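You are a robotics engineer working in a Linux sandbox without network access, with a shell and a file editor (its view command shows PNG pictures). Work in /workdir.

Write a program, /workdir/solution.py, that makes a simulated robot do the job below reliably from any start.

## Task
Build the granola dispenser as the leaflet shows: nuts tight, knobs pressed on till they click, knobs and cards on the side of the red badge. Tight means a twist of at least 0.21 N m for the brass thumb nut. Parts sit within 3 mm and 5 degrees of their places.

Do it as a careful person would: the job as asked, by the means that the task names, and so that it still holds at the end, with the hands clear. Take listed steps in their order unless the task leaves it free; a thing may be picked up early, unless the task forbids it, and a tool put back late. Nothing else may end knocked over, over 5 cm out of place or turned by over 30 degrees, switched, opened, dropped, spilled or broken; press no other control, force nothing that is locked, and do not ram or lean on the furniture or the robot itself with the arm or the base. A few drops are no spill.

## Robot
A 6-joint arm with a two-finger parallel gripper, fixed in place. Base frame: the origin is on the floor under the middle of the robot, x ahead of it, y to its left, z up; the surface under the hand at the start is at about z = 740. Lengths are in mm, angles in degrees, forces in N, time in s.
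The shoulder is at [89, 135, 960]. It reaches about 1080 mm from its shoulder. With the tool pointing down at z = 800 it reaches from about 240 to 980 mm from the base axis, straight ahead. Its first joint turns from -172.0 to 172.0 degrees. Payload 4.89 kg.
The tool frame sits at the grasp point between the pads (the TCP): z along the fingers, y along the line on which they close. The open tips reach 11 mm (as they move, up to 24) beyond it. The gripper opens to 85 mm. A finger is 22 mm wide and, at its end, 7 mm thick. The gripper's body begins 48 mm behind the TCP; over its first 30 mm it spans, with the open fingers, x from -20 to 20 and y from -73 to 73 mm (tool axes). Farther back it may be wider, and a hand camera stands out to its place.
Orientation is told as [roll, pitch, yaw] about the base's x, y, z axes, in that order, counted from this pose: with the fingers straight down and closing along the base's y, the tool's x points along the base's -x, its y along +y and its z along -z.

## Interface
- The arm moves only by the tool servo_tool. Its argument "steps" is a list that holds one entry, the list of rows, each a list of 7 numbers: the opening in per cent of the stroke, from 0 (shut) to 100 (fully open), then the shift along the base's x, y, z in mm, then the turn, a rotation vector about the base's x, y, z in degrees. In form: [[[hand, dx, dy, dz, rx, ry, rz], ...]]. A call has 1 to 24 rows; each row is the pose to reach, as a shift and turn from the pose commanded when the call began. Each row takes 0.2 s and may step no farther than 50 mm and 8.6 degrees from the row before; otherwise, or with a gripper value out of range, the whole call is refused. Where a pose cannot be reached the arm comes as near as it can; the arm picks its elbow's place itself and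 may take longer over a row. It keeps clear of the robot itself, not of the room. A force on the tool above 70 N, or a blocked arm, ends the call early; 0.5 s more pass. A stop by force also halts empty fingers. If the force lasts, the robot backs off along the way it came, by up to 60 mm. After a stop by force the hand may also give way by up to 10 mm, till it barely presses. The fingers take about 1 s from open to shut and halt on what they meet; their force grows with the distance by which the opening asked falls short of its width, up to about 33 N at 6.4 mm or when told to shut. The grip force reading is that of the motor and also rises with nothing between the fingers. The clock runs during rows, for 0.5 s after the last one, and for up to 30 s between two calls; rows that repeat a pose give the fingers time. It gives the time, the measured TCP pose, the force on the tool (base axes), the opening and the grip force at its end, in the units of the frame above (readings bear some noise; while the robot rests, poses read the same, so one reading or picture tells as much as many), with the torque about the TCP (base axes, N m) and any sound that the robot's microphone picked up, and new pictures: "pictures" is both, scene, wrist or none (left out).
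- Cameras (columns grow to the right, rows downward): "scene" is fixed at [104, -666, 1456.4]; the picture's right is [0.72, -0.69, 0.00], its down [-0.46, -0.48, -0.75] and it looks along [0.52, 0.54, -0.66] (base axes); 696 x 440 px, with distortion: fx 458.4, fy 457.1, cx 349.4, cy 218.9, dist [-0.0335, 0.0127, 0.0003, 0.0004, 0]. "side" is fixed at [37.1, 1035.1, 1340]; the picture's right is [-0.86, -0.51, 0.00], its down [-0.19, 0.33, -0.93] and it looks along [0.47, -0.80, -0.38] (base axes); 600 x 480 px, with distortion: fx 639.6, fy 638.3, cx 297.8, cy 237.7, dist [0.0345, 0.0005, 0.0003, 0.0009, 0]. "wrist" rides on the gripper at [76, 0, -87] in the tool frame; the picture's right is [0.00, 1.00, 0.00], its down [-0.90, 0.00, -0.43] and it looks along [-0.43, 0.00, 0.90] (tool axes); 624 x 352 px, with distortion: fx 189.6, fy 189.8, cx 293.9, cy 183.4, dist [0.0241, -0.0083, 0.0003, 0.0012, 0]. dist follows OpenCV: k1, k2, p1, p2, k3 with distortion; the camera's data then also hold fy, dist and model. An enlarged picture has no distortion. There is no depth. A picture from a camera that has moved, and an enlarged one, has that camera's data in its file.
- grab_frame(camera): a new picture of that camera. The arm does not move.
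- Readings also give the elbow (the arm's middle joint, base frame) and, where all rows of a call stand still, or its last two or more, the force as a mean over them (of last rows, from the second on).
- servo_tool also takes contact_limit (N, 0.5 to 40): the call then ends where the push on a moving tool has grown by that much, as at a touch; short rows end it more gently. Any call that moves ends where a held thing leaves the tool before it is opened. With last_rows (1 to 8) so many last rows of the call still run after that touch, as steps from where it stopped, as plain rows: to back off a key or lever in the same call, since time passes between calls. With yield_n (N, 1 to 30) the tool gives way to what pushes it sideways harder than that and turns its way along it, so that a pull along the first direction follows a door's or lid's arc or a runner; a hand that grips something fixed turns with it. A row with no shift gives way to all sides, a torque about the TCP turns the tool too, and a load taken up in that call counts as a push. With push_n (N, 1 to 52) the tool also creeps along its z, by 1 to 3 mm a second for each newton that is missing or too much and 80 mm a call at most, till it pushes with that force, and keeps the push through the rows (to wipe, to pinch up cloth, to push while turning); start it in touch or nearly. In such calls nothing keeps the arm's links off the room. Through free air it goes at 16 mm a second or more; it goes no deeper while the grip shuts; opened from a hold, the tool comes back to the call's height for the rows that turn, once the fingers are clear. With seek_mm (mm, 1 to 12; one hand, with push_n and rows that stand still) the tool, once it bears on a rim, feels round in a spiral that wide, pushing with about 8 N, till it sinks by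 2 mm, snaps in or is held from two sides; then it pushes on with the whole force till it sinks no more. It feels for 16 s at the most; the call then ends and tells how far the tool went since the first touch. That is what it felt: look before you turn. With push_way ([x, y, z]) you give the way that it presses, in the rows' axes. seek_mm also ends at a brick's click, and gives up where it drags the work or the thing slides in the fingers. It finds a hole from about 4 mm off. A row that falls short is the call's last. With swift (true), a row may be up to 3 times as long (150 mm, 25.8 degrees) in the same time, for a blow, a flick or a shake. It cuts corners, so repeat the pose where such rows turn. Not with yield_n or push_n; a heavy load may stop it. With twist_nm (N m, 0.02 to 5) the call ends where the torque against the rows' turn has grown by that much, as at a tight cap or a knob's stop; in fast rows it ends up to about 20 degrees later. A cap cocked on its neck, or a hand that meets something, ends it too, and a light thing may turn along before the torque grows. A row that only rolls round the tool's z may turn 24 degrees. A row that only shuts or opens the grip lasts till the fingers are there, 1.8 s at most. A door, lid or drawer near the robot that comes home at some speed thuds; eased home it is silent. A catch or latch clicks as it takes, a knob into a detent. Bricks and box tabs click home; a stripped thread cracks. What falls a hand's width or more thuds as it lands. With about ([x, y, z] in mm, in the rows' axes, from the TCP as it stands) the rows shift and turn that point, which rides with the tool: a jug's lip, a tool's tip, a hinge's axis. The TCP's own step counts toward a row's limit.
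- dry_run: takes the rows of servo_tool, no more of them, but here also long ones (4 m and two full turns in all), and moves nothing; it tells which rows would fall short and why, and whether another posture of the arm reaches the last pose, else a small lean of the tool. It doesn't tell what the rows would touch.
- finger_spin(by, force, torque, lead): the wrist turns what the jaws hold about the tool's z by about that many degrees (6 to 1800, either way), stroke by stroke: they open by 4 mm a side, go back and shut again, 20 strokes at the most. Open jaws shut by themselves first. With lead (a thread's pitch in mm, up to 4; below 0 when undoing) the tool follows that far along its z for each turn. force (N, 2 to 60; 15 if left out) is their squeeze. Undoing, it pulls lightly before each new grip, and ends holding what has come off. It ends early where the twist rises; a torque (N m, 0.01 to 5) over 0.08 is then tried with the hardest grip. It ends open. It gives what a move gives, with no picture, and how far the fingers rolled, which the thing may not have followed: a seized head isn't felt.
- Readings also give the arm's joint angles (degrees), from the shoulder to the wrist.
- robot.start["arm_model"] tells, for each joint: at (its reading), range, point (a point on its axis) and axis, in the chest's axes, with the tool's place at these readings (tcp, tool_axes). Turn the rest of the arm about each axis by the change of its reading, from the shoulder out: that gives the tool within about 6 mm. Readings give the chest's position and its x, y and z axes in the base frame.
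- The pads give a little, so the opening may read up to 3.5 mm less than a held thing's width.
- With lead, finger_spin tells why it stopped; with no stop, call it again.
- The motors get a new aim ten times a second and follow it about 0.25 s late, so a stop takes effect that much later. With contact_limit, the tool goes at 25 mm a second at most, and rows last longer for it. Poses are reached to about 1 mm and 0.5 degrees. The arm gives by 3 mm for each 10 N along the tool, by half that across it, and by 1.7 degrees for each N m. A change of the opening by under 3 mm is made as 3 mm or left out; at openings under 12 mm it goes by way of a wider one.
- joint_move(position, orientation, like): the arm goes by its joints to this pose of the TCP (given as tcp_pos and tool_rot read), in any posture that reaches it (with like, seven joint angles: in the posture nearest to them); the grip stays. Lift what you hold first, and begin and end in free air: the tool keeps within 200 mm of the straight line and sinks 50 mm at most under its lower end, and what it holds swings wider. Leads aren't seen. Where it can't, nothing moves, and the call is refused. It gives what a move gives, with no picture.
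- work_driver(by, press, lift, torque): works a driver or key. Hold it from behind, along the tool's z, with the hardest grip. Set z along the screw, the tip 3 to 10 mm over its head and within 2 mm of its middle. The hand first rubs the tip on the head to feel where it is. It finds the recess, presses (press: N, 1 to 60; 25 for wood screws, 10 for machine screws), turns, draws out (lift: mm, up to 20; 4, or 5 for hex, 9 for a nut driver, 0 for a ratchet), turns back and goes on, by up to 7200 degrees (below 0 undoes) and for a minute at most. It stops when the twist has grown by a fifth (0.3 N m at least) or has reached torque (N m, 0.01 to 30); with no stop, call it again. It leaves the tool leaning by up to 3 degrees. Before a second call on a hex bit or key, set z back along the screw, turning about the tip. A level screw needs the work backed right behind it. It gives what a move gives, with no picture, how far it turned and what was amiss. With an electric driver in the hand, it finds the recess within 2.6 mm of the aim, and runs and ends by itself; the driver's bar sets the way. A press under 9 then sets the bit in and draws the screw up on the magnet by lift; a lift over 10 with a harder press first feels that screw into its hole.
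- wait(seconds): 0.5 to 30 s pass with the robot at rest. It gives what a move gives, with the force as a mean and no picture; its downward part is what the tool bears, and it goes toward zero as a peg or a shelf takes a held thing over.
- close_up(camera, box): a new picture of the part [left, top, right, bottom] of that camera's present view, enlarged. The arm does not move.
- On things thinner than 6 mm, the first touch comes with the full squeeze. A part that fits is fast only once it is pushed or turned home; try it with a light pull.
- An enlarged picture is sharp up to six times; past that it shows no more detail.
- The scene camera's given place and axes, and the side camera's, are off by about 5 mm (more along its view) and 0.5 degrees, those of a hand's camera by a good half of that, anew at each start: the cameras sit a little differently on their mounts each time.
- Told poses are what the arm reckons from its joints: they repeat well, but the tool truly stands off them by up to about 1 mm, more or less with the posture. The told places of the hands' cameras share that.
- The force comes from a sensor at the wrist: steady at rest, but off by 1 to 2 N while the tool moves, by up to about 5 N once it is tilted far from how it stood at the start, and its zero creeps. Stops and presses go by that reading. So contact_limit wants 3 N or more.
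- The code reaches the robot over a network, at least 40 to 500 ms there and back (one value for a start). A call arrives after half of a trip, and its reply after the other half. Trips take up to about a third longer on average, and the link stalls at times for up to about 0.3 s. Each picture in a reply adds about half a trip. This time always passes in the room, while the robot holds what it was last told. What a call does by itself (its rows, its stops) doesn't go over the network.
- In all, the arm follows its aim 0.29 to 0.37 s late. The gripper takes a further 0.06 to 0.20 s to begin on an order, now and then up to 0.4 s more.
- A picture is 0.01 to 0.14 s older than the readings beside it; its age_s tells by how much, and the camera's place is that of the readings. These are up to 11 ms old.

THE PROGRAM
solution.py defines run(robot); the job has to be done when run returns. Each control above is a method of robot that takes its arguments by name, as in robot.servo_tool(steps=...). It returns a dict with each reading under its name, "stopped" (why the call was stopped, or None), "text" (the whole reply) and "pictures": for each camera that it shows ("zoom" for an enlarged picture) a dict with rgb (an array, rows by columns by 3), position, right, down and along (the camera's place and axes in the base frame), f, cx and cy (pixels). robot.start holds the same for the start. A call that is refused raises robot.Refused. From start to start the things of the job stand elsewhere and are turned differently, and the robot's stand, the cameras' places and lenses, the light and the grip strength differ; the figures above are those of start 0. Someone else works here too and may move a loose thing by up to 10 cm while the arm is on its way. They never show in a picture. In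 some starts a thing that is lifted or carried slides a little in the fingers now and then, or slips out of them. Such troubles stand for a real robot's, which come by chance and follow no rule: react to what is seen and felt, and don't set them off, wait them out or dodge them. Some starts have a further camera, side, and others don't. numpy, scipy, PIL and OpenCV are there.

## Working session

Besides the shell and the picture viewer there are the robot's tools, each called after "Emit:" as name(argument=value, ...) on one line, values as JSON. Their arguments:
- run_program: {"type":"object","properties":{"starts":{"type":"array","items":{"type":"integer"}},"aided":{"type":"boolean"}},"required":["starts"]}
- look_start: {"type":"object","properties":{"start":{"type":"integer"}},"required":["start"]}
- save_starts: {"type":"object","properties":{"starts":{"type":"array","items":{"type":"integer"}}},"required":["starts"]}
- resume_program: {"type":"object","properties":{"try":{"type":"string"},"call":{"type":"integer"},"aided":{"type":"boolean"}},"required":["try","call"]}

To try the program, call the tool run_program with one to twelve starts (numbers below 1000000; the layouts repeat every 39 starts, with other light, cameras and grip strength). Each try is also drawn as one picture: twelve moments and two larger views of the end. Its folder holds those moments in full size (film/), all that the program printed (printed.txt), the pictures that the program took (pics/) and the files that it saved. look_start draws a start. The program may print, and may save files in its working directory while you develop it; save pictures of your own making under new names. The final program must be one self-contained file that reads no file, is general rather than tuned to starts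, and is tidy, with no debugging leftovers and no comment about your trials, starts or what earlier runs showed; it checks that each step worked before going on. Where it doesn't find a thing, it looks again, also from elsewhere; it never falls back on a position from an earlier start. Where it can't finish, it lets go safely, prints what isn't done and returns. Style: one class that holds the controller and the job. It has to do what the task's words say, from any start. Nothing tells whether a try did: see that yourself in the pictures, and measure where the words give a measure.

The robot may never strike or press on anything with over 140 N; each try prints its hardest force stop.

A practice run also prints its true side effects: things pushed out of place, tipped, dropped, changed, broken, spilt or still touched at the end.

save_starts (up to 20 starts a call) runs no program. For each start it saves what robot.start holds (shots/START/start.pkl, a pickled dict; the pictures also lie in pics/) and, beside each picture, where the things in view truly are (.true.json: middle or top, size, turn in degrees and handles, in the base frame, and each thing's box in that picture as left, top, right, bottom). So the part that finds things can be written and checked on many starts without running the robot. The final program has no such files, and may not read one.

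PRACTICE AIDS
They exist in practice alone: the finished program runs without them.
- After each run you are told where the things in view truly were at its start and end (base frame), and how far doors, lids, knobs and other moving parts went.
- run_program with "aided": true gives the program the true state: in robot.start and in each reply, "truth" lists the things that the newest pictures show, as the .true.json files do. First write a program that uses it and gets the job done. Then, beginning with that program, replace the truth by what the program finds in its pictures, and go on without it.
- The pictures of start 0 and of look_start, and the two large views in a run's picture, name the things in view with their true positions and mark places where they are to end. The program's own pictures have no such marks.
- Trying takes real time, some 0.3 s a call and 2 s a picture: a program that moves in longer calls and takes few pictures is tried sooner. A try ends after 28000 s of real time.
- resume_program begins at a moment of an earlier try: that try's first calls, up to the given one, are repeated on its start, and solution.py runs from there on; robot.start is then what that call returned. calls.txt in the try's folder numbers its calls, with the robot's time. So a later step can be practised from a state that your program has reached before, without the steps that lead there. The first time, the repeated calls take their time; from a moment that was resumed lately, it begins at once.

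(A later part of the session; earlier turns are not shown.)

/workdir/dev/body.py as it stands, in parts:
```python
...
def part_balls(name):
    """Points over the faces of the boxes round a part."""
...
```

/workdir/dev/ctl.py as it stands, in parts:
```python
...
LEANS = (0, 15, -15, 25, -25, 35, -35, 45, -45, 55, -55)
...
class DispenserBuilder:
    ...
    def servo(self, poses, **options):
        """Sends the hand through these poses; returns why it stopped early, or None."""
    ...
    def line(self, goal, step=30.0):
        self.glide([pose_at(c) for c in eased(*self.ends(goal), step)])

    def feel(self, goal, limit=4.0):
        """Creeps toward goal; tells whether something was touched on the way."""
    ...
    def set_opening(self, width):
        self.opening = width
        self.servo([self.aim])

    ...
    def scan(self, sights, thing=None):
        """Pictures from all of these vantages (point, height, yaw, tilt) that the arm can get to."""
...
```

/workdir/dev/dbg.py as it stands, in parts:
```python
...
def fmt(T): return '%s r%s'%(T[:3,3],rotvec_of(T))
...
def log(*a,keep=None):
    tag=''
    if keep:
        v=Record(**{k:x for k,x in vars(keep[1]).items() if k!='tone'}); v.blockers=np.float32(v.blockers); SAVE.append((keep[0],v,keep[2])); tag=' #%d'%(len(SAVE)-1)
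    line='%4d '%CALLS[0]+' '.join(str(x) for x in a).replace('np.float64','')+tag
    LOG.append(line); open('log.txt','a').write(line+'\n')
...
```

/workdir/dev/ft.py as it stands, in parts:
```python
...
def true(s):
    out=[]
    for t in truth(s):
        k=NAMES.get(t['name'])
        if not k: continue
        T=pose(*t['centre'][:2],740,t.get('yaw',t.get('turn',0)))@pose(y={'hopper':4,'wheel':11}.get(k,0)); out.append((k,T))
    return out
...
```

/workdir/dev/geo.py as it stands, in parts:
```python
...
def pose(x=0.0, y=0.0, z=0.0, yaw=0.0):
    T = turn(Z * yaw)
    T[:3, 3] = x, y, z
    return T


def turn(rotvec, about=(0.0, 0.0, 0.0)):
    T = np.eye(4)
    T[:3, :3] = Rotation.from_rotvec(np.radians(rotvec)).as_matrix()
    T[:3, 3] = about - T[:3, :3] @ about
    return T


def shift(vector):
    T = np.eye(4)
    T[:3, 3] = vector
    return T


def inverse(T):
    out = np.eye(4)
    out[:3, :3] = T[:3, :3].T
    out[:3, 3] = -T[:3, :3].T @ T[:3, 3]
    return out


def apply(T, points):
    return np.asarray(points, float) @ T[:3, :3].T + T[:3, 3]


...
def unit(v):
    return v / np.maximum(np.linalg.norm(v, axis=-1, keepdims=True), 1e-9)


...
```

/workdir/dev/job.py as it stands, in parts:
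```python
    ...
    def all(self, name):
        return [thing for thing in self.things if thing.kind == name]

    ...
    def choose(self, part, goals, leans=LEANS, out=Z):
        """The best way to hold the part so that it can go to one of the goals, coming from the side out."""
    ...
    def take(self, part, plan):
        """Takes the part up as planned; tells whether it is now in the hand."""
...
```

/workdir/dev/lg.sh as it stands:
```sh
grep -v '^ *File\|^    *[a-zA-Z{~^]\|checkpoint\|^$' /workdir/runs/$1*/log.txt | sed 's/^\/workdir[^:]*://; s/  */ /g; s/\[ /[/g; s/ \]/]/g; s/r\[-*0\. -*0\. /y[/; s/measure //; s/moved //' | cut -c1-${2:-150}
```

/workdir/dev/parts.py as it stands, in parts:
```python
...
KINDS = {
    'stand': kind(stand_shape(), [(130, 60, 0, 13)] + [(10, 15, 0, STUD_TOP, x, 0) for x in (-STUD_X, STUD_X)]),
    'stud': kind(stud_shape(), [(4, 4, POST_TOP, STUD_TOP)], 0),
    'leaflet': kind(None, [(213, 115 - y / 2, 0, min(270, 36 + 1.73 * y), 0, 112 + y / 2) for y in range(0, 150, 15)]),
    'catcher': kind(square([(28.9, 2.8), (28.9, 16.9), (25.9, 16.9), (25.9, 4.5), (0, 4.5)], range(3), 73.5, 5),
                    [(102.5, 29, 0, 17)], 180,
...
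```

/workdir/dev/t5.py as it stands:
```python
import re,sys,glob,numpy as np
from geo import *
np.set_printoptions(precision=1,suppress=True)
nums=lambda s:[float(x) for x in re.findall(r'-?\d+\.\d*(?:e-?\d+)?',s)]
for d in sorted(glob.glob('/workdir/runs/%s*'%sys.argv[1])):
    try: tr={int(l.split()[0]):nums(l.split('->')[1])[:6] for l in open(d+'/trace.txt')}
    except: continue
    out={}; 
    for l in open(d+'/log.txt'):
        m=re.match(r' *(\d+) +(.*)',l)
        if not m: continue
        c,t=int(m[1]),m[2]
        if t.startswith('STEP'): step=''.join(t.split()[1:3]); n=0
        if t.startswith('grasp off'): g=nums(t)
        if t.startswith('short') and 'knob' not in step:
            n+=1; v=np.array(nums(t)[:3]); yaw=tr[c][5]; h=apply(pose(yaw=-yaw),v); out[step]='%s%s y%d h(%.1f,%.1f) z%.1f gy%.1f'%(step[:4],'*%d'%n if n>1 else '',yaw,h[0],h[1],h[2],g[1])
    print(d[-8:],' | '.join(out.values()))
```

Emit:
run_program(starts=[1,2,5,6,7,8,10,12])

```text
start 1: the program ran to its end; ended at 218 s after 126 calls; force stops 0; side effects: none; picture: runs/024_start1/film.png
truly, at the start (base frame, mm): crumb catcher middle [567.0, -67.0, 748.0], turned 91.0 degrees; wooden bridge middle [657.0, -114.0, 745.0], turned -93.0 degrees; dispenser chute middle [711.0, 108.0, 758.0], turned -88.0 degrees; wheel housing middle [742.0, 303.0, 770.0], turned -180.0 degrees; hopper seal middle [632.0, 302.0, 747.0], turned -82.0 degrees; clear hopper middle [826.0, 140.0, 792.0], turned -88.0 degrees; hopper lid middle [856.0, 269.0, 754.0], turned -20.0 degrees; paddle wheel middle [575.0, 89.0, 759.0], turned -89.0 degrees; orange granola card middle [591.0, -481.0, 771.0], turned -89.0 degrees; dispenser chute middle [997.0, -371.0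, 758.0], turned 151.0 degrees; wheel housing middle [662.0, -389.0, 770.0], turned -98.0 degrees; hopper seal middle [721.0, -557.0, 747.0], turned -58.0 degrees; clear hopper middle [954.0, -173.0, 792.0], turned -159.0 degrees; hopper lid middle [864.0, -565.0, 754.0], turned -20.0 degrees; paddle wheel middle [646.0, -305.0, 759.0], turned -96.0 degrees; teal muesli card middle [635.0, -480.0, 771.0], turned -89.0 degrees
truly, at the end (base frame, mm): crumb catcher middle [795.0, -101.0, 759.0], turned 89.0 degrees; wooden bridge middle [795.0, -100.0, 843.0], turned -90.0 degrees; dispenser chute middle [711.0, 108.0, 758.0], turned -88.0 degrees; wheel housing middle [742.0, 303.0, 770.0], turned -180.0 degrees; hopper seal middle [632.0, 302.0, 747.0], turned -82.0 degrees; clear hopper middle [826.0, 140.0, 792.0], turned -88.0 degrees; hopper lid middle [856.0, 269.0, 754.0], turned -20.0 degrees; paddle wheel middle [575.0, 89.0, 759.0], turned -89.0 degrees; orange granola card middle [591.0, -481.0, 771.0], turned -89.0 degrees; dispenser chute middle [997.0, -371.0, 758.0], turned 151.0 degrees; wheel housing middle [662.0, -389.0, 770.0], turned -98.0 degrees; hopper seal middle [721.0, -557.0, 747.0], turned -58.0 degrees; clear hopper middle [954.0, -173.0, 792.0], turned -159.0 degrees; hopper lid middle [864.0, -565.0, 754.0], turned -20.0 degrees; paddle wheel middle [646.0, -305.0, 759.0], turned -96.0 degrees; teal muesli card middle [635.0, -480.0, 771.0], turned -89.0 degrees
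<run_path>.Trouble: the arm was stopped: stopped in row 6: the held thing left the tool; the commanded pose is now the measured one
built 2 of 20

start 2: the program ran to its end; ended at 1688 s after 607 calls; force stops 0; side effects: none; picture: runs/024_start2/film.png
truly, at the start (base frame, mm): crumb catcher middle [571.0, -143.0, 748.0], turned 88.0 degrees; wooden bridge middle [663.0, -124.0, 745.0], turned -87.0 degrees; dispenser chute middle [732.0, 137.0, 758.0], turned -109.0 degrees; wheel housing middle [685.0, 231.0, 770.0], turned -71.0 degrees; hopper seal middle [668.0, 322.0, 747.0], turned -153.0 degrees; clear hopper middle [863.0, 159.0, 792.0], turned -18.0 degrees; hopper lid middle [855.0, 315.0, 754.0], turned -42.0 degrees; paddle wheel middle [579.0, 68.0, 759.0], turned -110.0 degrees; orange granola card middle [544.0, -453.0, 771.0], turned -74.0 degrees; dispenser chute middle [959.0, -133.0, 758.0], turned -138.0 degrees; wheel housing middle [697.0, -315.0, 770.0], turned -68.0 degrees; hopper seal middle [709.0, -545.0, 747.0], turned -116.0 degrees; clear hopper middle [822.0, -315.0, 792.0], turned -90.0 degrees; hopper lid middle [1002.0, -398.0, 754.0], turned -1.0 degrees; paddle wheel middle [585.0, -305.0, 759.0], turned -83.0 degrees; teal muesli card middle [586.0, -441.0, 771.0], turned -74.0 degrees
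truly, at the end (base frame, mm): crumb catcher middle [795.0, -99.0, 759.0], turned 90.0 degrees; wooden bridge middle [795.0, -100.0, 843.0], turned -90.0 degrees; dispenser chute middle [795.0, -49.0, 844.0], turned 179.0 degrees; wheel housing middle [796.0, -49.0, 885.0], turned -91.0 degrees; hopper seal middle [796.0, -50.0, 917.0], turned 179.0 degrees; clear hopper middle [792.0, -50.0, 964.0], turned -92.0 degrees; hopper lid middle [796.0, -51.0, 1023.0], turned -92.0 degrees; paddle wheel middle [787.0, -49.0, 888.0], turned -91.0 degrees; orange granola card middle [748.0, -47.0, 1014.0], turned -92.0 degrees; dispenser chute middle [795.0, -152.0, 844.0], turned 90.0 degrees; wheel housing middle [794.0, -152.0, 885.0], turned -90.0 degrees; hopper seal middle [794.0, -153.0, 917.0], turned -91.0 degrees; clear hopper middle [791.0, -153.0, 964.0], turned -91.0 degrees; hopper lid middle [795.0, -152.0, 1023.0], turned -1.0 degrees; paddle wheel middle [784.0, -153.0, 888.0], turned -90.0 degrees; teal muesli card middle [746.0, -152.0, 1014.0], turned -91.0 degrees
built 20 of 20

start 5: the program ran to its end; ended at 1430 s after 539 calls; force stops 0; side effects: none; picture: runs/024_start5/film.png
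truly, at the start (base frame, mm): crumb catcher middle [561.0, 45.0, 748.0], turned -79.0 degrees; wooden bridge middle [668.0, -17.0, 745.0], turned -92.0 degrees; dispenser chute middle [655.0, 271.0, 758.0], turned -172.0 degrees; wheel housing middle [747.0, 255.0, 770.0], turned 19.0 degrees; hopper seal middle [547.0, 286.0, 747.0], turned -87.0 degrees; clear hopper middle [861.0, 243.0, 792.0], turned 83.0 degrees; hopper lid middle [846.0, 369.0, 754.0], turned 80.0 degrees; paddle wheel middle [599.0, 190.0, 759.0], turned -90.0 degrees; orange granola card middle [582.0, -332.0, 771.0], turned -57.0 degrees; dispenser chute middle [798.0, -300.0, 758.0], turned -27.0 degrees; wheel housing middle [955.0, -43.0, 770.0], turned 39.0 degrees; hopper seal middle [713.0, -195.0, 747.0], turned 83.0 degrees; clear hopper middle [964.0, -230.0, 792.0], turned 161.0 degrees; hopper lid middle [906.0, -383.0, 754.0], turned -174.0 degrees; paddle wheel middle [567.0, -178.0, 759.0], turned -90.0 degrees; teal muesli card middle [619.0, -308.0, 771.0], turned -57.0 degrees
truly, at the end (base frame, mm): crumb catcher middle [796.0, 0.0, 759.0], turned -90.0 degrees; wooden bridge middle [795.0, 1.0, 843.0], turned -90.0 degrees; dispenser chute middle [796.0, 53.0, 844.0], turned 89.0 degrees; wheel housing middle [795.0, 52.0, 885.0], turned -91.0 degrees; hopper seal middle [795.0, 52.0, 917.0], turned -91.0 degrees; clear hopper middle [791.0, 52.0, 964.0], turned -91.0 degrees; hopper lid middle [796.0, 52.0, 1023.0], turned 89.0 degrees; paddle wheel middle [786.0, 52.0, 888.0], turned -91.0 degrees; orange granola card middle [747.0, 54.0, 1014.0], turned -92.0 degrees; dispenser chute middle [795.0, -51.0, 844.0], turned -90.0 degrees; wheel housing middle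 [794.0, -51.0, 885.0], turned 89.0 degrees; hopper seal middle [795.0, -52.0, 917.0], turned 89.0 degrees; clear hopper middle [791.0, -52.0, 964.0], turned -91.0 degrees; hopper lid middle [795.0, -52.0, 1023.0], turned 179.0 degrees; paddle wheel middle [785.0, -52.0, 888.0], turned -91.0 degrees; teal muesli card middle [746.0, -51.0, 1014.0], turned -91.0 degrees
built 20 of 20

start 6: the program ran to its end; ended at 628 s after 178 calls; force stops 0; side effects: none; picture: runs/024_start6/film.png
truly, at the start (base frame, mm): crumb catcher middle [562.0, -71.0, 748.0], turned -91.0 degrees; wooden bridge middle [658.0, -29.0, 745.0], turned -94.0 degrees; dispenser chute middle [916.0, -121.0, 758.0], turned -109.0 degrees; wheel housing middle [704.0, 169.0, 770.0], turned -69.0 degrees; hopper seal middle [587.0, 302.0, 747.0], turned -173.0 degrees; clear hopper middle [812.0, 188.0, 792.0], turned 86.0 degrees; hopper lid middle [836.0, 358.0, 754.0], turned 21.0 degrees; paddle wheel middle [597.0, 145.0, 759.0], turned -98.0 degrees; orange granola card middle [592.0, -426.0, 771.0], turned -54.0 degrees; dispenser chute middle [764.0, -254.0, 758.0], turned 13.0 degrees; wheel housing middle [588.0, -542.0, 770.0], turned 63.0 degrees; hopper seal middle [717.0, -514.0, 747.0], turned 69.0 degrees; clear hopper middle [885.0, -276.0, 792.0], turned -95.0 degrees; hopper lid middle [902.0, -481.0, 754.0], turned -56.0 degrees; paddle wheel middle [610.0, -232.0, 759.0], turned -102.0 degrees; teal muesli card middle [628.0, -400.0, 771.0], turned -54.0 degrees
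truly, at the end (base frame, mm): crumb catcher middle [795.0, -50.0, 759.0], turned -90.0 degrees; wooden bridge middle [795.0, -50.0, 843.0], turned -90.0 degrees; dispenser chute middle [865.0, -98.0, 766.0], turned -125.0 degrees; wheel housing middle [704.0, 169.0, 770.0], turned -69.0 degrees; hopper seal middle [587.0, 302.0, 747.0], turned -173.0 degrees; clear hopper middle [812.0, 188.0, 792.0], turned 86.0 degrees; hopper lid middle [836.0, 358.0, 754.0], turned 21.0 degrees; paddle wheel middle [597.0, 145.0, 759.0], turned -98.0 degrees; orange granola card middle [592.0, -426.0, 771.0], turned -54.0 degrees; dispenser chute middle [764.0, -254.0, 758.0], turned 13.0 degrees; wheel housing middle [588.0, -542.0, 770.0], turned 63.0 degrees; hopper seal middle [717.0, -514.0, 747.0], turned 69.0 degrees; clear hopper middle [885.0, -276.0, 792.0], turned -95.0 degrees; hopper lid middle [902.0, -481.0, 754.0], turned -56.0 degrees; paddle wheel middle [610.0, -232.0, 759.0], turned -102.0 degrees; teal muesli card middle [628.0, -400.0, 771.0], turned -54.0 degrees
<run_path>.Trouble: the arm was stopped: stopped in row 13: the held thing left the tool; the commanded pose is now the measured one
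built 4 of 20

start 7: the program ran to its end; ended at 1100 s after 343 calls; force stops 0; side effects: none; picture: runs/024_start7/film.png
truly, at the start (base frame, mm): crumb catcher middle [567.0, -22.0, 748.0], turned -88.0 degrees; wooden bridge middle [665.0, -51.0, 745.0], turned -90.0 degrees; dispenser chute middle [732.0, 137.0, 758.0], turned -86.0 degrees; wheel housing middle [670.0, 253.0, 770.0], turned 92.0 degrees; hopper seal middle [644.0, 361.0, 747.0], turned -77.0 degrees; clear hopper middle [844.0, 174.0, 792.0], turned 19.0 degrees; hopper lid middle [824.0, 347.0, 754.0], turned -164.0 degrees; paddle wheel middle [568.0, 142.0, 759.0], turned -69.0 degrees; orange granola card middle [546.0, -405.0, 771.0], turned -109.0 degrees; dispenser chute middle [708.0, -237.0, 758.0], turned -105.0 degrees; wheel housing middle [1034.0, -311.0, 770.0], turned 174.0 degrees; hopper seal middle [571.0, -533.0, 747.0], turned 6.0 degrees; clear hopper middle [824.0, -279.0, 792.0], turned -91.0 degrees; hopper lid middle [770.0, -426.0, 754.0], turned -46.0 degrees; paddle wheel middle [602.0, -232.0, 759.0], turned -97.0 degrees; teal muesli card middle [588.0, -419.0, 771.0], turned -109.0 degrees
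truly, at the end (base frame, mm): crumb catcher middle [796.0, -51.0, 759.0], turned -90.0 degrees; wooden bridge middle [795.0, -49.0, 843.0], turned -90.0 degrees; dispenser chute middle [795.0, 3.0, 844.0], turned 179.0 degrees; wheel housing middle [795.0, 2.0, 885.0], turned 89.0 degrees; hopper seal middle [644.0, 361.0, 747.0], turned -77.0 degrees; clear hopper middle [844.0, 174.0, 792.0], turned 19.0 degrees; hopper lid middle [824.0, 347.0, 754.0], turned -164.0 degrees; paddle wheel middle [785.0, 3.0, 888.0], turned -91.0 degrees; orange granola card middle [546.0, -405.0, 771.0], turned -109.0 degrees; dispenser chute middle [795.0, -101.0, 844.0], turned -180.0 degrees; wheel housing middle [795.0, -100.0, 885.0], turned 90.0 degrees; hopper seal middle [571.0, -533.0, 747.0], turned 6.0 degrees; clear hopper middle [824.0, -279.0, 792.0], turned -91.0 degrees; hopper lid middle [770.0, -426.0, 754.0], turned -46.0 degrees; paddle wheel middle [784.0, -100.0, 888.0], turned -90.0 degrees; teal muesli card middle [588.0, -419.0, 771.0], turned -109.0 degrees
<run_path>.Trouble: the knob slipped out of the fingers
built 10 of 20

start 8: the program ran to its end; ended at 860 s after 204 calls; force stops 0; side effects: none; picture: runs/024_start8/film.png
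truly, at the start (base frame, mm): crumb catcher middle [556.0, -145.0, 748.0], turned -87.0 degrees; wooden bridge middle [668.0, -102.0, 745.0], turned -83.0 degrees; dispenser chute middle [729.0, 84.0, 758.0], turned -98.0 degrees; wheel housing middle [672.0, 198.0, 770.0], turned 2.0 degrees; hopper seal middle [689.0, 306.0, 747.0], turned 83.0 degrees; clear hopper middle [840.0, 147.0, 792.0], turned -71.0 degrees; hopper lid middle [812.0, 276.0, 754.0], turned -98.0 degrees; paddle wheel middle [607.0, 119.0, 759.0], turned -82.0 degrees; orange granola card middle [633.0, -502.0, 771.0], turned -52.0 degrees; dispenser chute middle [942.0, -164.0, 758.0], turned 91.0 degrees; wheel housing middle [753.0, -354.0, 770.0], turned -90.0 degrees; hopper seal middle [613.0, -609.0, 747.0], turned -103.0 degrees; clear hopper middle [902.0, -341.0, 792.0], turned -28.0 degrees; hopper lid middle [913.0, -510.0, 754.0], turned -53.0 degrees; paddle wheel middle [625.0, -310.0, 759.0], turned -94.0 degrees; teal muesli card middle [668.0, -475.0, 771.0], turned -52.0 degrees
truly, at the end (base frame, mm): crumb catcher middle [795.0, -100.0, 759.0], turned -90.0 degrees; wooden bridge middle [795.0, -99.0, 843.0], turned -90.0 degrees; dispenser chute middle [795.0, -46.0, 844.0], turned -180.0 degrees; wheel housing middle [672.0, 198.0, 770.0], turned 2.0 degrees; hopper seal middle [689.0, 306.0, 747.0], turned 83.0 degrees; clear hopper middle [840.0, 147.0, 792.0], turned -71.0 degrees; hopper lid middle [812.0, 276.0, 754.0], turned -98.0 degrees; paddle wheel middle [607.0, 119.0, 759.0], turned -82.0 degrees; orange granola card middle [633.0, -502.0, 771.0], turned -52.0 degrees; dispenser chute middle [941.0, -163.0, 758.0], turned 89.0 degrees; wheel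 housing middle [753.0, -354.0, 770.0], turned -90.0 degrees; hopper seal middle [613.0, -609.0, 747.0], turned -103.0 degrees; clear hopper middle [902.0, -341.0, 792.0], turned -28.0 degrees; hopper lid middle [913.0, -510.0, 754.0], turned -53.0 degrees; paddle wheel middle [625.0, -310.0, 759.0], turned -94.0 degrees; teal muesli card middle [668.0, -475.0, 771.0], turned -52.0 degrees
<run_path>.Trouble: the arm was stopped: stopped in row 6: the held thing left the tool; the commanded pose is now the measured one
built 5 of 20

start 10: the program ran to its end; ended at 1293 s after 534 calls; force stops 0; side effects: none; picture: runs/024_start10/film.png
truly, at the start (base frame, mm): crumb catcher middle [557.0, -86.0, 748.0], turned -89.0 degrees; wooden bridge middle [666.0, -112.0, 745.0], turned -84.0 degrees; dispenser chute middle [647.0, 234.0, 758.0], turned -25.0 degrees; wheel housing middle [754.0, 221.0, 770.0], turned 87.0 degrees; hopper seal middle [681.0, 346.0, 747.0], turned -167.0 degrees; clear hopper middle [842.0, 107.0, 792.0], turned -19.0 degrees; hopper lid middle [862.0, 313.0, 754.0], turned -180.0 degrees; paddle wheel middle [608.0, 69.0, 759.0], turned -104.0 degrees; orange granola card middle [548.0, -454.0, 771.0], turned -75.0 degrees; dispenser chute middle [566.0, -356.0, 758.0], turned 11.0 degrees; wheel housing middle [713.0, -369.0, 770.0], turned -111.0 degrees; hopper seal middle [787.0, -477.0, 747.0], turned 81.0 degrees; clear hopper middle [828.0, -356.0, 792.0], turned -82.0 degrees; hopper lid middle [942.0, -514.0, 754.0], turned 83.0 degrees; paddle wheel middle [600.0, -284.0, 759.0], turned -90.0 degrees; teal muesli card middle [590.0, -442.0, 771.0], turned -75.0 degrees
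truly, at the end (base frame, mm): crumb catcher middle [795.0, -100.0, 759.0], turned -90.0 degrees; wooden bridge middle [795.0, -100.0, 843.0], turned -90.0 degrees; dispenser chute middle [795.0, -48.0, 844.0], turned -90.0 degrees; wheel housing middle [794.0, -48.0, 885.0], turned 90.0 degrees; hopper seal middle [795.0, -49.0, 917.0], turned -180.0 degrees; clear hopper middle [791.0, -49.0, 964.0], turned -90.0 degrees; hopper lid middle [795.0, -50.0, 1023.0], turned 90.0 degrees; paddle wheel middle [785.0, -48.0, 888.0], turned -90.0 degrees; orange granola card middle [747.0, -49.0, 1014.0], turned -89.0 degrees; dispenser chute middle [795.0, -152.0, 844.0], turned 0.0 degrees; wheel housing middle [796.0, -153.0, 885.0], turned -90.0 degrees; hopper seal middle [795.0, -153.0, 917.0], turned 0.0 degrees; clear hopper middle [791.0, -153.0, 964.0], turned -90.0 degrees; hopper lid middle [796.0, -153.0, 1023.0], turned 90.0 degrees; paddle wheel middle [785.0, -153.0, 888.0], turned -90.0 degrees; teal muesli card middle [748.0, -153.0, 1014.0], turned -90.0 degrees
built 20 of 20

start 12: the program ran to its end; ended at 711 s after 219 calls; force stops 0; side effects: none; picture: runs/024_start12/film.png
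truly, at the start (base frame, mm): crumb catcher middle [564.0, 40.0, 748.0], turned -85.0 degrees; wooden bridge middle [668.0, 62.0, 745.0], turned -95.0 degrees; dispenser chute middle [691.0, 247.0, 758.0], turned -171.0 degrees; wheel housing middle [598.0, 342.0, 770.0], turned 70.0 degrees; hopper seal middle [725.0, 390.0, 747.0], turned -73.0 degrees; clear hopper middle [857.0, 277.0, 792.0], turned 154.0 degrees; hopper lid middle [858.0, 424.0, 754.0], turned 60.0 degrees; paddle wheel middle [594.0, 249.0, 759.0], turned -77.0 degrees; orange granola card middle [572.0, -373.0, 771.0], turned -87.0 degrees; dispenser chute middle [640.0, -268.0, 758.0], turned -64.0 degrees; wheel housing middle [755.0, -157.0, 770.0], turned -72.0 degrees; hopper seal middle [733.0, -362.0, 747.0], turned 115.0 degrees; clear hopper middle [904.0, -173.0, 792.0], turned -120.0 degrees; hopper lid middle [860.0, -374.0, 754.0], turned -72.0 degrees; paddle wheel middle [592.0, -126.0, 759.0], turned -64.0 degrees; teal muesli card middle [616.0, -371.0, 771.0], turned -87.0 degrees
truly, at the end (base frame, mm): crumb catcher middle [796.0, 50.0, 759.0], turned -90.0 degrees; wooden bridge middle [796.0, 49.0, 843.0], turned -90.0 degrees; dispenser chute middle [796.0, 101.0, 844.0], turned 90.0 degrees; wheel housing middle [607.0, 339.0, 772.0], turned 70.0 degrees; hopper seal middle [725.0, 390.0, 747.0], turned -73.0 degrees; clear hopper middle [857.0, 277.0, 792.0], turned 154.0 degrees; hopper lid middle [858.0, 424.0, 754.0], turned 60.0 degrees; paddle wheel middle [594.0, 249.0, 759.0], turned -77.0 degrees; orange granola card middle [572.0, -373.0, 771.0], turned -87.0 degrees; dispenser chute middle [795.0, -3.0, 844.0], turned -90.0 degrees; wheel housing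 middle [755.0, -157.0, 770.0], turned -72.0 degrees; hopper seal middle [733.0, -362.0, 747.0], turned 115.0 degrees; clear hopper middle [904.0, -173.0, 792.0], turned -120.0 degrees; hopper lid middle [860.0, -374.0, 754.0], turned -72.0 degrees; paddle wheel middle [592.0, -126.0, 759.0], turned -64.0 degrees; teal muesli card middle [616.0, -371.0, 771.0], turned -87.0 degrees
<run_path>.Trouble: the arm was stopped: stopped in row 6: the held thing left the tool; the commanded pose is now the measured one
built 6 of 20
```

```bash
cd /workdir/dev; python3 an.py 024 700; python3 t5.py 024 | cut -c1-700; for s in 1 6 7 8 12; do echo == $s; tail -4 /workdir/runs/024_start$s/trace.txt | cut -c1-210; done
```

```text
024_start1 last nut-1 | nut-1@126 stop stopped in row 6: the held thing left the tool; the commanded pose is now the measured one [-0.; !! <run_path>.Trouble: the arm was stopped: stopped in row 6: the held thing left the tool; the commanded pose is now the m
024_start10 last lid1 | wheel1@288 hand(0.3,0.0,0.0,4.4°)0.54#81; knob-1 0.2; knob1 -0.2; seal-1@366 housing(-0.4,-0.8)0.52#107
024_start12 last housing-1 | nut-1@125 hand(0.5,-0.1,-1.0,-3.2°)0.83#22; housing-1@219 stop stopped in row 6: the held thing left the tool; the commanded pose is now the measured one [ 0.; !! <run_path>.Trouble: the arm was stopped: stopped in row 6: the held thing left the tool; the commanded pose is now the m
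024_start2 last lid1 | catcher0@77 stop stopped in row 6: the held thing left the tool; the commanded pose is now the measured one [-1.; catcher0@79 lost it: width 0.0 was 58.0; catcher0@79 find again catcher [ 570.74 -143.08 740.05]; catcher0@87 found at [ 593.01 -144.46 740.05] r[ 0. 0. 88.47] 1.53; wheel1@316 hand(-1.1,-0.0,1.6,-1.3°)0.71#83; wheel1@320 hand(0.5,-0.1,-0.3,3.1°)0.66#84; knob-1 0.6; knob1 -0.8; seal1@415 stop stopped in row 1: the held thing left the tool; the commanded pose is now the measured one [-0.; lid-1 probes13
024_start5 last lid1 | nut-1@129 hand(0.1,-0.0,-0.4,-3.1°)0.84#22; wheel-1@268 hand(-1.4,-0.1,1.6,-1.5°)0.72#69; wheel1@290 hand(-1.4,-0.0,1.7,-1.1°)0.69#77; wheel1@294 hand(-8.5,-0.0,12.4,5.2°)0.55#79; knob-1 0.6; knob1@348 hand(-11.9,0.0,11.8,-1.0°)0.50#98; knob1@351 hand(-3.7,0.0,3.1,4.1°)0.50#101; knob1 1.2; seal-1@371 housing(0.5,-0.2)0.51#109; seal1@393 housing(-0.0,-1.1)0.50#117
024_start6 last chute-1 | chute-1@178 stop stopped in row 13: the held thing left the tool; the commanded pose is now the measured one [-0; !! <run_path>.Trouble: the arm was stopped: stopped in row 13: the held thing left the tool; the commanded pose is now the 
024_start7 last knob-1 | nut-1@120 nut(0.5,-3.2)0.12#19; nut-1@122 find again nut [548.53 363.32 739.64]; nut-1@130 found at [541.6 299.53 739.64] r[0. 0. 0.] 1.28; housing1 probes3; wheel-1@287 hand(-0.9,0.1,0.7,-3.5°)0.71#71; knob-1@342 stop stopped in row 6: the held thing left the tool; the commanded pose is now the measured one [-1.; knob-1@343 lost it: width 11.7 was 33.9; !! <run_path>.Trouble: the knob slipped out of the fingers
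024_start8 last chute1 | chute1@204 stop stopped in row 6: the held thing left the tool; the commanded pose is now the measured one [-0.; !! <run_path>.Trouble: the arm was stopped: stopped in row 6: the held thing left the tool; the commanded pose is now the m
4_start1 catc y-90 h(-0.3,-0.3) z-0.1 gy-0.6 | brid y-90 h(0.2,-0.0) z0.2 gy-0.6
_start10 catc y-90 h(-0.0,-0.3) z0.0 gy-0.2 | brid y-90 h(0.3,-0.3) z-0.1 gy-0.1 | nut- y0 h(-0.3,0.5) z-0.2 gy-0.4 | nut1 y-14 h(0.2,0.3) z-0.1 gy-0.3 | chut y-90 h(0.3,0.6) z0.6 gy-0.3 | chut y-90 h(0.2,0.2) z0.5 gy-0.4 | hous y0 h(-0.1,-0.0) z0.9 gy-0.3 | hous y0 h(0.2,0.2) z0.7 gy-0.3 | whee y0 h(0.1,0.5) z1.1 gy-0.5 | whee y0 h(-0.4,0.3) z2.0 gy-0.4 | seal y0 h(-0.1,-0.0) z0.1 gy-0.4 | seal y0 h(0.1,0.0) z-0.3 gy-0.3 | hopp y0 h(0.1,0.4) z0.9 gy-0.1 | hopp y0 h(0.2,-0.1) z0.9 gy-0.4 | card y-88 h(-0.3,-0.1) z0.8 gy-0.2 | card y-90 h(-0.4,-0.5) z1.0 gy-0.3 | lid- y-14 h(0.3,0.1) z0.9 gy-0.3 | lid1 y-29 h(-0.3,-0.3) z1.1 gy-0.3
_start12 catc y-90 h(-0.1,-0.4) z-0.2 gy-0.1 | brid y-90 h(0.3,-0.0) z-0.2 gy-0.1 | nut- y0 h(-0.2,0.4) z-0.6 gy-0.4 | nut1 y-15 h(-0.1,0.1) z0.1 gy-0.5 | chut y-90 h(0.2,-0.3) z0.3 gy-0.3 | chut y-90 h(0.4,0.3) z0.4 gy-0.4
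4_start2 catc y-90 h(0.1,0.1) z-0.0 gy-0.5 | brid y-90 h(0.1,-0.2) z0.1 gy-0.3 | nut- y-15 h(-0.1,0.3) z-0.0 gy-0.6 | nut1 y-15 h(-0.5,0.1) z-0.3 gy-0.5 | chut y-90 h(-0.1,0.1) z0.4 gy-0.5 | chut y-90 h(-0.1,-0.4) z0.5 gy-0.5 | hous y0 h(0.2,-0.4) z0.8 gy-0.4 | hous y0 h(-0.1,-0.3) z0.9 gy-0.5 | whee y0 h(0.0,0.5) z1.9 gy-0.6 | whee y-1 h(0.4,-0.3) z0.8 gy-0.5 | seal y0 h(0.1,0.5) z0.5 gy-0.5 | seal y0 h(0.1,-0.2) z-0.2 gy-0.5 | hopp y0 h(0.7,0.4) z0.8 gy-0.3 | hopp y-1 h(-0.0,0.4) z1.0 gy-0.4 | card y-89 h(-0.2,0.4) z0.9 gy-0.4 | card y-91 h(0.1,-0.2) z1.1 gy-0.5 | lid-*13 y-14 h(-0.2,-1.0) z1.2 gy-0.4 | lid1 y-1 h(0.0,0.5) z1.0 gy-0.4
4_start5 catc y-90 h(0.3,-0.2) z-0.1 gy-0.5 | brid y-90 h(0.1,0.4) z0.1 gy-0.4 | nut- y0 h(-0.3,-0.2) z-0.1 gy-0.6 | nut1 y-15 h(-0.2,0.3) z-0.0 gy-0.7 | chut y-90 h(-0.4,0.0) z0.2 gy-0.7 | chut y-90 h(-0.1,0.3) z0.2 gy-0.7 | hous y-90 h(-0.3,0.6) z0.8 gy-0.6 | hous y0 h(0.1,0.0) z0.6 gy-0.6 | whee y0 h(-0.1,0.5) z2.0 gy-0.8 | whee y0 h(0.5,0.8) z2.1 gy-0.7 | seal y-1 h(0.2,-0.0) z0.3 gy-0.6 | seal y0 h(-0.4,-0.2) z0.7 gy-0.6 | hopp y-91 h(0.1,-0.2) z0.9 gy0.1 | hopp y-1 h(-0.2,0.1) z1.3 gy-0.7 | card y-91 h(0.2,0.1) z1.0 gy-0.6 | card y-91 h(0.3,0.2) z1.0 gy-0.4 | lid- y0 h(0.0,-0.4) z1.0 gy-0.6 | lid1 y-16 h(0.3,0.3) z1.0 gy-0.7
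4_start6 catc y-90 h(0.2,0.1) z0.1 gy-0.0 | brid y-90 h(0.4,0.1) z-0.1 gy-0.1 | nut- y-15 h(-0.3,0.3) z-0.2 gy-0.4 | nut1 y-15 h(-0.3,0.0) z-0.1 gy-0.4
4_start7 catc y-90 h(0.2,0.2) z-0.3 gy-1.2 | brid y-90 h(-0.0,0.4) z-0.2 gy-1.1 | nut- y-15 h(0.2,0.0) z-0.8 gy-1.4 | nut1 y-15 h(0.0,0.0) z-0.4 gy-1.5 | chut y-90 h(-0.3,0.3) z0.3 gy-1.5 | chut y-90 h(0.1,0.0) z0.4 gy-1.4 | hous y0 h(-0.3,-0.3) z0.3 gy-1.5 | hous*3 y-89 h(0.2,0.0) z-0.2 gy-1.2 | whee y0 h(0.0,0.0) z1.1 gy-1.6 | whee y0 h(0.2,0.1) z0.8 gy-1.5
4_start8 catc y-90 h(0.4,0.1) z-0.0 gy0.5 | brid y-90 h(0.0,-0.2) z-0.0 gy0.5 | nut- y-14 h(0.0,-0.2) z0.0 gy0.3 | nut1 y-30 h(-0.2,-0.3) z-0.1 gy0.3 | chut y-90 h(0.1,0.5) z0.3 gy0.4
== 1
122 servo_tool {'contact_limit': 5} 9x[ 49.41   0.02  -0.1  -19.45  -0.    -0.04   0.03] -> [552.3, 205.5, 768.9] [0.1, 0.1, 44.9] F[-0.2, 0.5, 0.3] M[-0.07, -0.03, 0.02] w42.1  []
123 servo_tool {} 1x[0. 0. 0. 0. 0. 0. 0.] -> [552.4, 205.6, 768.9] [0.2, 0.1, 44.9] F[-0.3, 0.9, 0.5] M[-0.14, -0.04, 0.02] w27.7  []
125 servo_tool {'contact_limit': 15} 6x[ 0.  0.  0. 12.  0.  0.  0.] -> [552.1, 205.6, 780.9] [0.1, 0.1, 44.9] F[-0.5, 0.7, -0.9] M[-0.09, -0.07, 0.01] w27.7  []
126 servo_tool {} 6x[ 0.  0.  0. 30.  0.  0.  0.] -> [552.4, 205.5, 811.1] [0.1, 0.1, 44.9] F[-0.4, 0.5, 0.1] M[-0.08, -0.04, 0.02] w0.0 stopped in row 6: the held thing left the tool; the commanded pose is now
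== 6
174 servo_tool {} 1x[0. 0. 0. 0. 0. 0. 0.] -> [915.8, -121.2, 784.4] [0.1, 0.0, -19.0] F[0.1, 0.4, 0.4] M[-0.05, 0.03, 0.01] w58.1  []
176 servo_tool {'contact_limit': 15} 6x[ 0.  0.  0. 12.  0.  0.  0.] -> [915.9, -121.2, 796.3] [0.1, 0.0, -19.0] F[-0.2, 0.2, -0.7] M[-0.06, -0.03, -0.01] w58.1  []
177 servo_tool {} 6x[ 0.  0.  0. 30.  0.  0.  0.] -> [915.6, -121.2, 825.5] [0.1, 0.0, -19.0] F[-0.3, 0.3, -0.6] M[-0.06, -0.06, -0.02] w58.1  []
178 servo_tool {} 21x[   0.   -121.14   78.69   96.65    0.06   -0.15  -71.27] -> [850.9, -79.4, 926.1] [-0.1, -0.2, -57.1] F[-0.2, 0.0, -0.4] M[-0.02, -0.03, -0.02] w0.3 stopped in row 13: the held thing left 
== 7
338 servo_tool {} 24x[   0.    -40.7  -325.7   100.    -28.7   -77.65   30.69] -> [690.8, 41.3, 908.2] [7.6, -36.1, -7.1] F[0.4, 1.8, -1.2] M[-0.2, -0.04, -0.1] w33.9  []
339 servo_tool {} 5x[  0.    -4.79 -38.32  -9.75  -6.13  -8.19   2.35] -> [686.6, 3.1, 897.8] [0.0, -44.6, 0.1] F[-0.5, 1.5, -0.5] M[-0.13, -0.09, -0.1] w33.9  []
341 servo_tool {} 2x[ 0.   -0.45  0.03  0.06  0.01 -0.67  0.05] -> [686.4, 3.1, 897.8] [-0.2, -45.6, 0.3] F[-0.8, 1.0, -0.1] M[-0.07, -0.1, -0.03] w33.9  []
342 servo_tool {'contact_limit': 4.0} 12x[ 0.   25.93  0.07  0.08  0.04  0.05  0.04] -> [699.0, 3.1, 898.2] [-0.2, -45.6, 0.3] F[-1.2, 0.9, -0.2] M[-0.08, -0.16, -0.03] w11.7 stopped in row 6: the held thing le
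== 8
200 servo_tool {'contact_limit': 5} 9x[ 84.71   0.08   0.09 -19.91   0.03  -0.05  -0.01] -> [943.0, -163.3, 783.7] [-0.1, 0.2, 0.9] F[-1.2, 0.6, -0.2] M[-0.09, -0.16, 0.01] w72.0  []
201 servo_tool {} 1x[0. 0. 0. 0. 0. 0. 0.] -> [943.0, -163.4, 783.9] [0.0, 0.2, 0.9] F[-0.8, 0.3, 2.3] M[-0.05, -0.15, 0.01] w58.0  []
203 servo_tool {'contact_limit': 15} 6x[ 0.  0.  0. 12.  0.  0.  0.] -> [942.8, -163.5, 794.9] [0.0, 0.2, 0.9] F[-0.4, 0.5, -0.4] M[-0.07, -0.06, -0.01] w58.0  []
204 servo_tool {} 6x[ 0.  0.  0. 30.  0.  0.  0.] -> [942.9, -163.6, 825.2] [-0.1, 0.1, 0.9] F[-0.5, 0.9, -0.9] M[-0.13, -0.07, 0.0] w34.8 stopped in row 6: the held thing left the tool; the commanded pose is n
== 12
215 servo_tool {'contact_limit': 5} 15x[ 84.71  -0.02   0.03 -31.05  -0.07   0.03   0.05] -> [598.1, 342.7, 796.3] [-0.1, -0.2, -20.1] F[0.1, 0.7, 0.9] M[-0.11, 0.0, -0.01] w72.0  []
216 servo_tool {} 1x[0. 0. 0. 0. 0. 0. 0.] -> [597.9, 342.7, 796.4] [-0.4, 0.1, -19.7] F[0.1, 1.1, 0.4] M[-0.17, 0.02, -0.01] w57.9  []
218 servo_tool {'contact_limit': 15} 6x[ 0.  0.  0. 12.  0.  0.  0.] -> [597.9, 342.6, 808.7] [-0.3, 0.1, -19.7] F[0.7, 0.7, -1.3] M[-0.11, 0.07, -0.02] w57.9  []
219 servo_tool {} 6x[ 0.  0.  0. 30.  0.  0.  0.] -> [597.8, 342.4, 838.6] [-0.3, 0.1, -19.7] F[0.0, 1.3, -0.6] M[-0.21, -0.02, -0.02] w35.8 stopped in row 6: the held thing left the tool; the commanded pose is
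```

```bash
cd /workdir/dev; ls ../runs/024_start6/film; python3 - <<'E'
import cv2,glob,numpy as np
ims=[]
for s in (6,7,12,1):
    f=cv2.imread(f'/workdir/runs/024_start{s}/film.png'); print(f.shape)
E
python3 -c "
import json
for t in json.load(open('/workdir/shots/1/pics/000_scene.true.json'))['things']: print(t['name'],t['size'])" | sort -u; sh lg.sh 024_start7 170 | tail -12;  sh lg.sh 024_start5 170 | grep -A12 'STEP knob 1'; sh lg.sh 024_start2 170 | grep -A16 'STEP seal 1'
```

```text
00_0s.png
01_18s.png
02_39s.png
03_57s.png
04_82s.png
05_110s.png
06_134s.png
07_172s.png
08_205s.png
09_252s.png
10_456s.png
11_628s.png
(1000, 1280, 3)
(1000, 1280, 3)
(1000, 1280, 3)
(1000, 1280, 3)
clear hopper [92.0, 100.0, 104.0]
crumb catcher [205.0, 58.0, 17.0]
dispenser chute [58.0, 58.0, 36.0]
hopper lid [91.0, 91.0, 29.0]
hopper seal [58.0, 58.0, 15.0]
orange granola card [53.0, 3.0, 52.0]
paddle wheel [42.0, 38.0, 88.0]
teal muesli card [53.0, 3.0, 52.0]
wheel housing [58.0, 58.0, 61.0]
wooden bridge [256.0, 72.0, 10.0]
 326 STEP knob -1 lean 45 cost 6.0 at [722.77 374.25 739.64] y[0.] t 1060.3
 328 knob [2.21 -0.32 0.] y[0.] 0.92 #85
 331 knob [0.81 -0.36 0.] y[0.] 0.92 #86
 334 grip 33.9 24.3 [1.8 0.4 0.6]
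 335 knob [0.74 1.25 0.] y[0.] 0.88 #87
 335 grasp off plan [0.33 -1.46 0.76] r[0.19 0.21 0.15]
 335 in hand [-0.29 0.01 0.39] r[-0. 0.12 -0.] 0.88 #88
 340 in hand [0.15 0.01 -0.3] r[0. 0.62 -0.] 0.74 #89
 342 stop stopped in row 6: the held thing left the tool; the commanded pose is now the measured one [-1.2 0.9 -0.2] heard: thud
 343 lost it: width 11.7 was 33.9
 343 Traceback (most recent call last):
<run_path>.Trouble: the knob slipped out of the fingers
 334 STEP knob 1 lean 45 cost 6.7 at [732.72 -514.1 739.95] y[0.] t 1008.2
 336 knob [-0.86 1.6 0.] y[0.] 0.85 #93
 339 knob [0.01 -0.22 0.] y[0.] 0.83 #94
 342 grip 33.6 29.1 [-0.6 0.4 3.7]
 343 knob [-0.39 0.11 0.] y[0.] 0.82 #95
 343 grasp off plan [-0.14 -0.64 0.57] r[-0.06 0.18 0.02]
 343 in hand [-0.62 0.01 0.75] r[-0. -0.61 0.] 0.87 #96
 348 in hand [-0.01 -0.03 0.03] r[-0. -0.5 0.] 0.58 #97
 348 in hand [-11.89 0. 11.8] r[-0. -1.02 0.] 0.5 #98
 348 in hand [-0.02 0.17 -0.52] r[0. 1.07 -0.] 0.51 #99
 351 in hand [0.01 0.01 0.04] r[-0. -0.52 0.] 0.62 #100
 351 in hand [-3.74 0. 3.09] r[0. 4.14 -0.] 0.5 #101
 351 in hand [-0.14 -0.47 0.75] r[-0. -2.4 0.] 0.51 #102
 407 STEP seal 1 lean 0 cost 0.9 at [708.6 -546.16 740.05] y[64.02] t 1259.5
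 409 seal [0.28 0.07 0.] y[0.] 0.93 #112
 412 seal [0.6 0.22 0.] y[-0.02] 0.91 #113
 415 stop stopped in row 1: the held thing left the tool; the commanded pose is now the measured one [-0.4 -1.6 -1.4]
 415 grip 52.0 2.2 [-0.4 -1.6 -1.4]
 416 seal [0.8 -0.96 0.] y[0.18] 0.85 #114
 416 grasp off plan [-1.13 -0.5 0.38] r[-0.17 -0.18 -0.2]
 416 in hand [-0.57 -0.03 0.89] r[0. 0.11 0.] 0.93 #115
 420 in hand [-0.05 -0.07 -0.08] r[-0. -0.05 0.] 0.86 #116
 420 housing [0.66 0.1 0.] y[0.13] 0.56 #117
 423 in hand [0.1 0.07 0.01] r[-0. -0.02 0.] 0.91 #118
 425 short [0.07 -0.2 -0.17] [0.29 1.2 3.6]
 429 seal [-0.15 -0.27 0.] y[-0.18] 0.89 #119
 429 STEP hopper -1 lean 0 cost 1.6 at [863.74 161.22 740.05] y[-18.25] t 1307.7
 432 hopper [-0.04 0.45 0.] y[0.08] 0.71 #120
 435 hopper [-0.04 -0.11 0.] y[-0.02] 0.69 #121
 438 grip 2.8 22.3 [-0.7 -1.5 -0.4]
```

View /workdir/runs/024_start7/film.png

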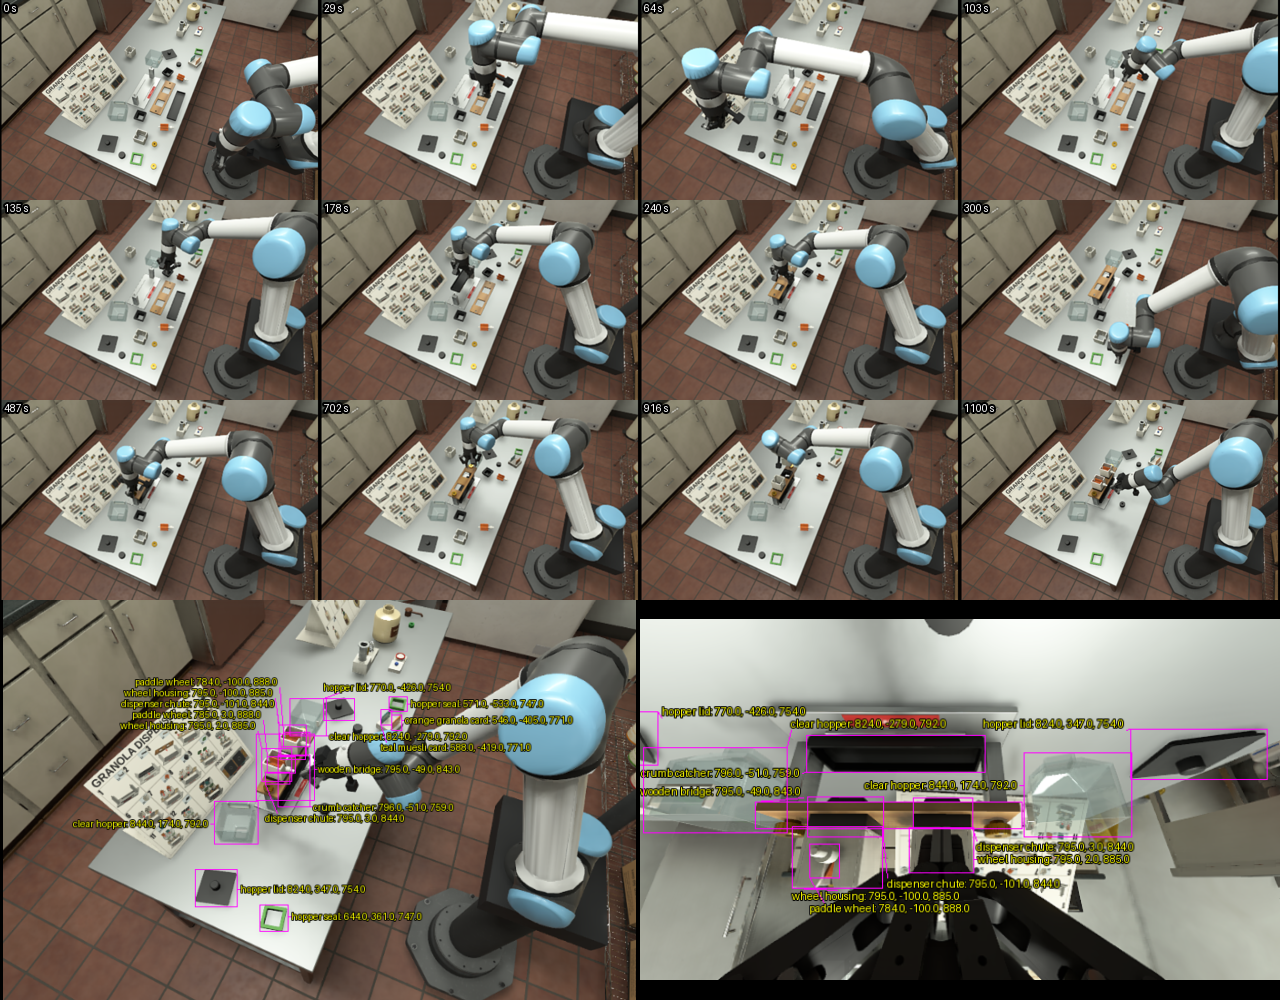

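```bash
cd /workdir/dev; grep checkpoint ../runs/024_start10/log.txt | head -4; grep checkpoint ../runs/024_start5/log.txt | head -4;  grep checkpoint ../runs/024_start2/log.txt | head -4; cat draw.py mont.py; cat > EXP.py <<'E'
import random
random.seed(int(j.hand[1,3]))
MODE=open('/workdir/dev/MODE').read().strip()
DATA=[]
def slim(v): return Record(**{k:x for k,x in vars(v).items() if k!='tone'})
order=[t for n in ('nut','knob','chute','seal','lid','wheel','housing','card','hopper') for t in j.all(n)]
S=j.built['stand',0]
for i,part in enumerate(order):
    try:
        leans=LEANS if MODE=='natural' else (-45,45,-35,35)
        plan=j.choose(part,lambda g:[shift(Z*100)@part.T],leans)
        if plan is None: log('no plan',part.kind); continue
        j.plan=plan; T0=part.T.copy()
        if not j.take(part,plan): log('not taken',part.kind); continue
        toward=unit((np.array([640,S.T[1,3],0])-T0[:3,3])*(1,1,0))
        if MODE=='natural':
            j.line(shift(Z*(80 if i%2 else 0))@j.aim)
            j.opening=plan.way.opening
            j.servo([shift(toward*d)@j.aim for d in ((15,40,65,80) if i%2 else (0,0,0))])
        else:
            j.line(shift(Z*70)@j.aim)
            a=-np.sign(plan.lean)*(88 if i%2 else 108)
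            g=j.aim@turn(Y*a)
            j.line(g); low=(apply(j.hand@inverse(part.grasp),part_balls(part.kind)[:,:3])[:,2]).min()
            j.feel(shift(Z*(j.table+(12 if part.kind!='card' else 70)-low))@j.aim)
            j.set_opening(plan.way.opening)
        part.T=j.hand@inverse(part.grasp); j.held=None; part.shape=KINDS[part.kind].shape; slip=part.T.copy()
        j.line(shift(Z*80)@j.aim)
        last=np.array([*slip[:2,3],j.table]); part.T=pose(*last)
        views=j.scan([(last+(x,y,0),330) for x,y in ((-60,80),(60,80),(60,-80),(-60,-80))])
        DATA.append(Record(kind=part.kind,slip=slip,views=[slim(v) for v in views],things=[Record(**vars(t)) for t in j.things if t is not part],table=j.table,top=j.top))
        log('dropped',part.kind,fmt(slip),len(views))
    except Trouble as e:
        log('trouble',part.kind,e); j.held=None; j.set_opening(60); j.line(shift(Z*80)@j.aim)
pickle.dump(DATA,open('drops.pkl','wb'))
E
echo natural > MODE; echo 024_start10/ck_nut-1.pkl > RESUME
```

```text
  62 checkpoint catcher 0
  88 checkpoint bridge 0
 115 checkpoint nut -1
 140 checkpoint nut 1
  62 checkpoint catcher 0
  88 checkpoint bridge 0
 115 checkpoint nut -1
 143 checkpoint nut 1
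  63 checkpoint catcher 0
 113 checkpoint bridge 0
 140 checkpoint nut -1
 167 checkpoint nut 1
from geo import *
def overlay(v,items,crop=None,gam=0.7,scale=1):
    im=(255*(v.rgb/255.)**gam).astype(np.uint8)
    if scale!=1: im=cv2.resize(im,None,fx=scale,fy=scale,interpolation=cv2.INTER_CUBIC)
    allp=[]
    for s,T in items:
        b=inverse(T); pc=apply(T,visible_pieces(s,apply(b,v.T[:3,3]),apply(b,v.blockers)))
        uv=(project(v,pc)+.5)*scale-.5; allp.append(uv.reshape(-1,2))
        for a,b in uv:
            a,b=a+(b-a)*.2,a+(b-a)*.8
            cv2.line(im,tuple(int(x) for x in a*16),tuple(int(x) for x in b*16),(255,0,255),1,cv2.LINE_AA,4)
    if crop:
        p=np.concatenate(allp); c=(p.min(0)+p.max(0))/2 if len(p) else np.array(im.shape[1::-1])/2
        x=int(np.clip(c[0]-crop/2,0,max(0,im.shape[1]-crop))); y=int(np.clip(c[1]-crop/2,0,max(0,im.shape[0]-crop))); im=im[y:y+crop,x:x+crop]
    return im
import numpy as np, cv2
from PIL import Image
def mont(ims, cols, out='/tmp/a.png', scale=1.0, labels=None):
    ims=[cv2.resize(i,None,fx=scale,fy=scale,interpolation=cv2.INTER_AREA if scale<1 else cv2.INTER_CUBIC) if scale!=1 else i for i in ims]
    ims=[np.dstack([i]*3) if i.ndim==2 else i for i in ims]
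    h=max(i.shape[0] for i in ims); w=max(i.shape[1] for i in ims)
    rows=(len(ims)+cols-1)//cols
    o=np.zeros((h*rows,w*cols,3),np.uint8)
    for k,i in enumerate(ims):
        o[h*(k//cols):h*(k//cols)+i.shape[0],w*(k%cols):w*(k%cols)+i.shape[1]]=i
        if labels: cv2.putText(o,str(labels[k]),(w*(k%cols)+3,h*(k//cols)+14),0,0.5,(255,255,0),1,cv2.LINE_AA)
    Image.fromarray(o).save(out)
```

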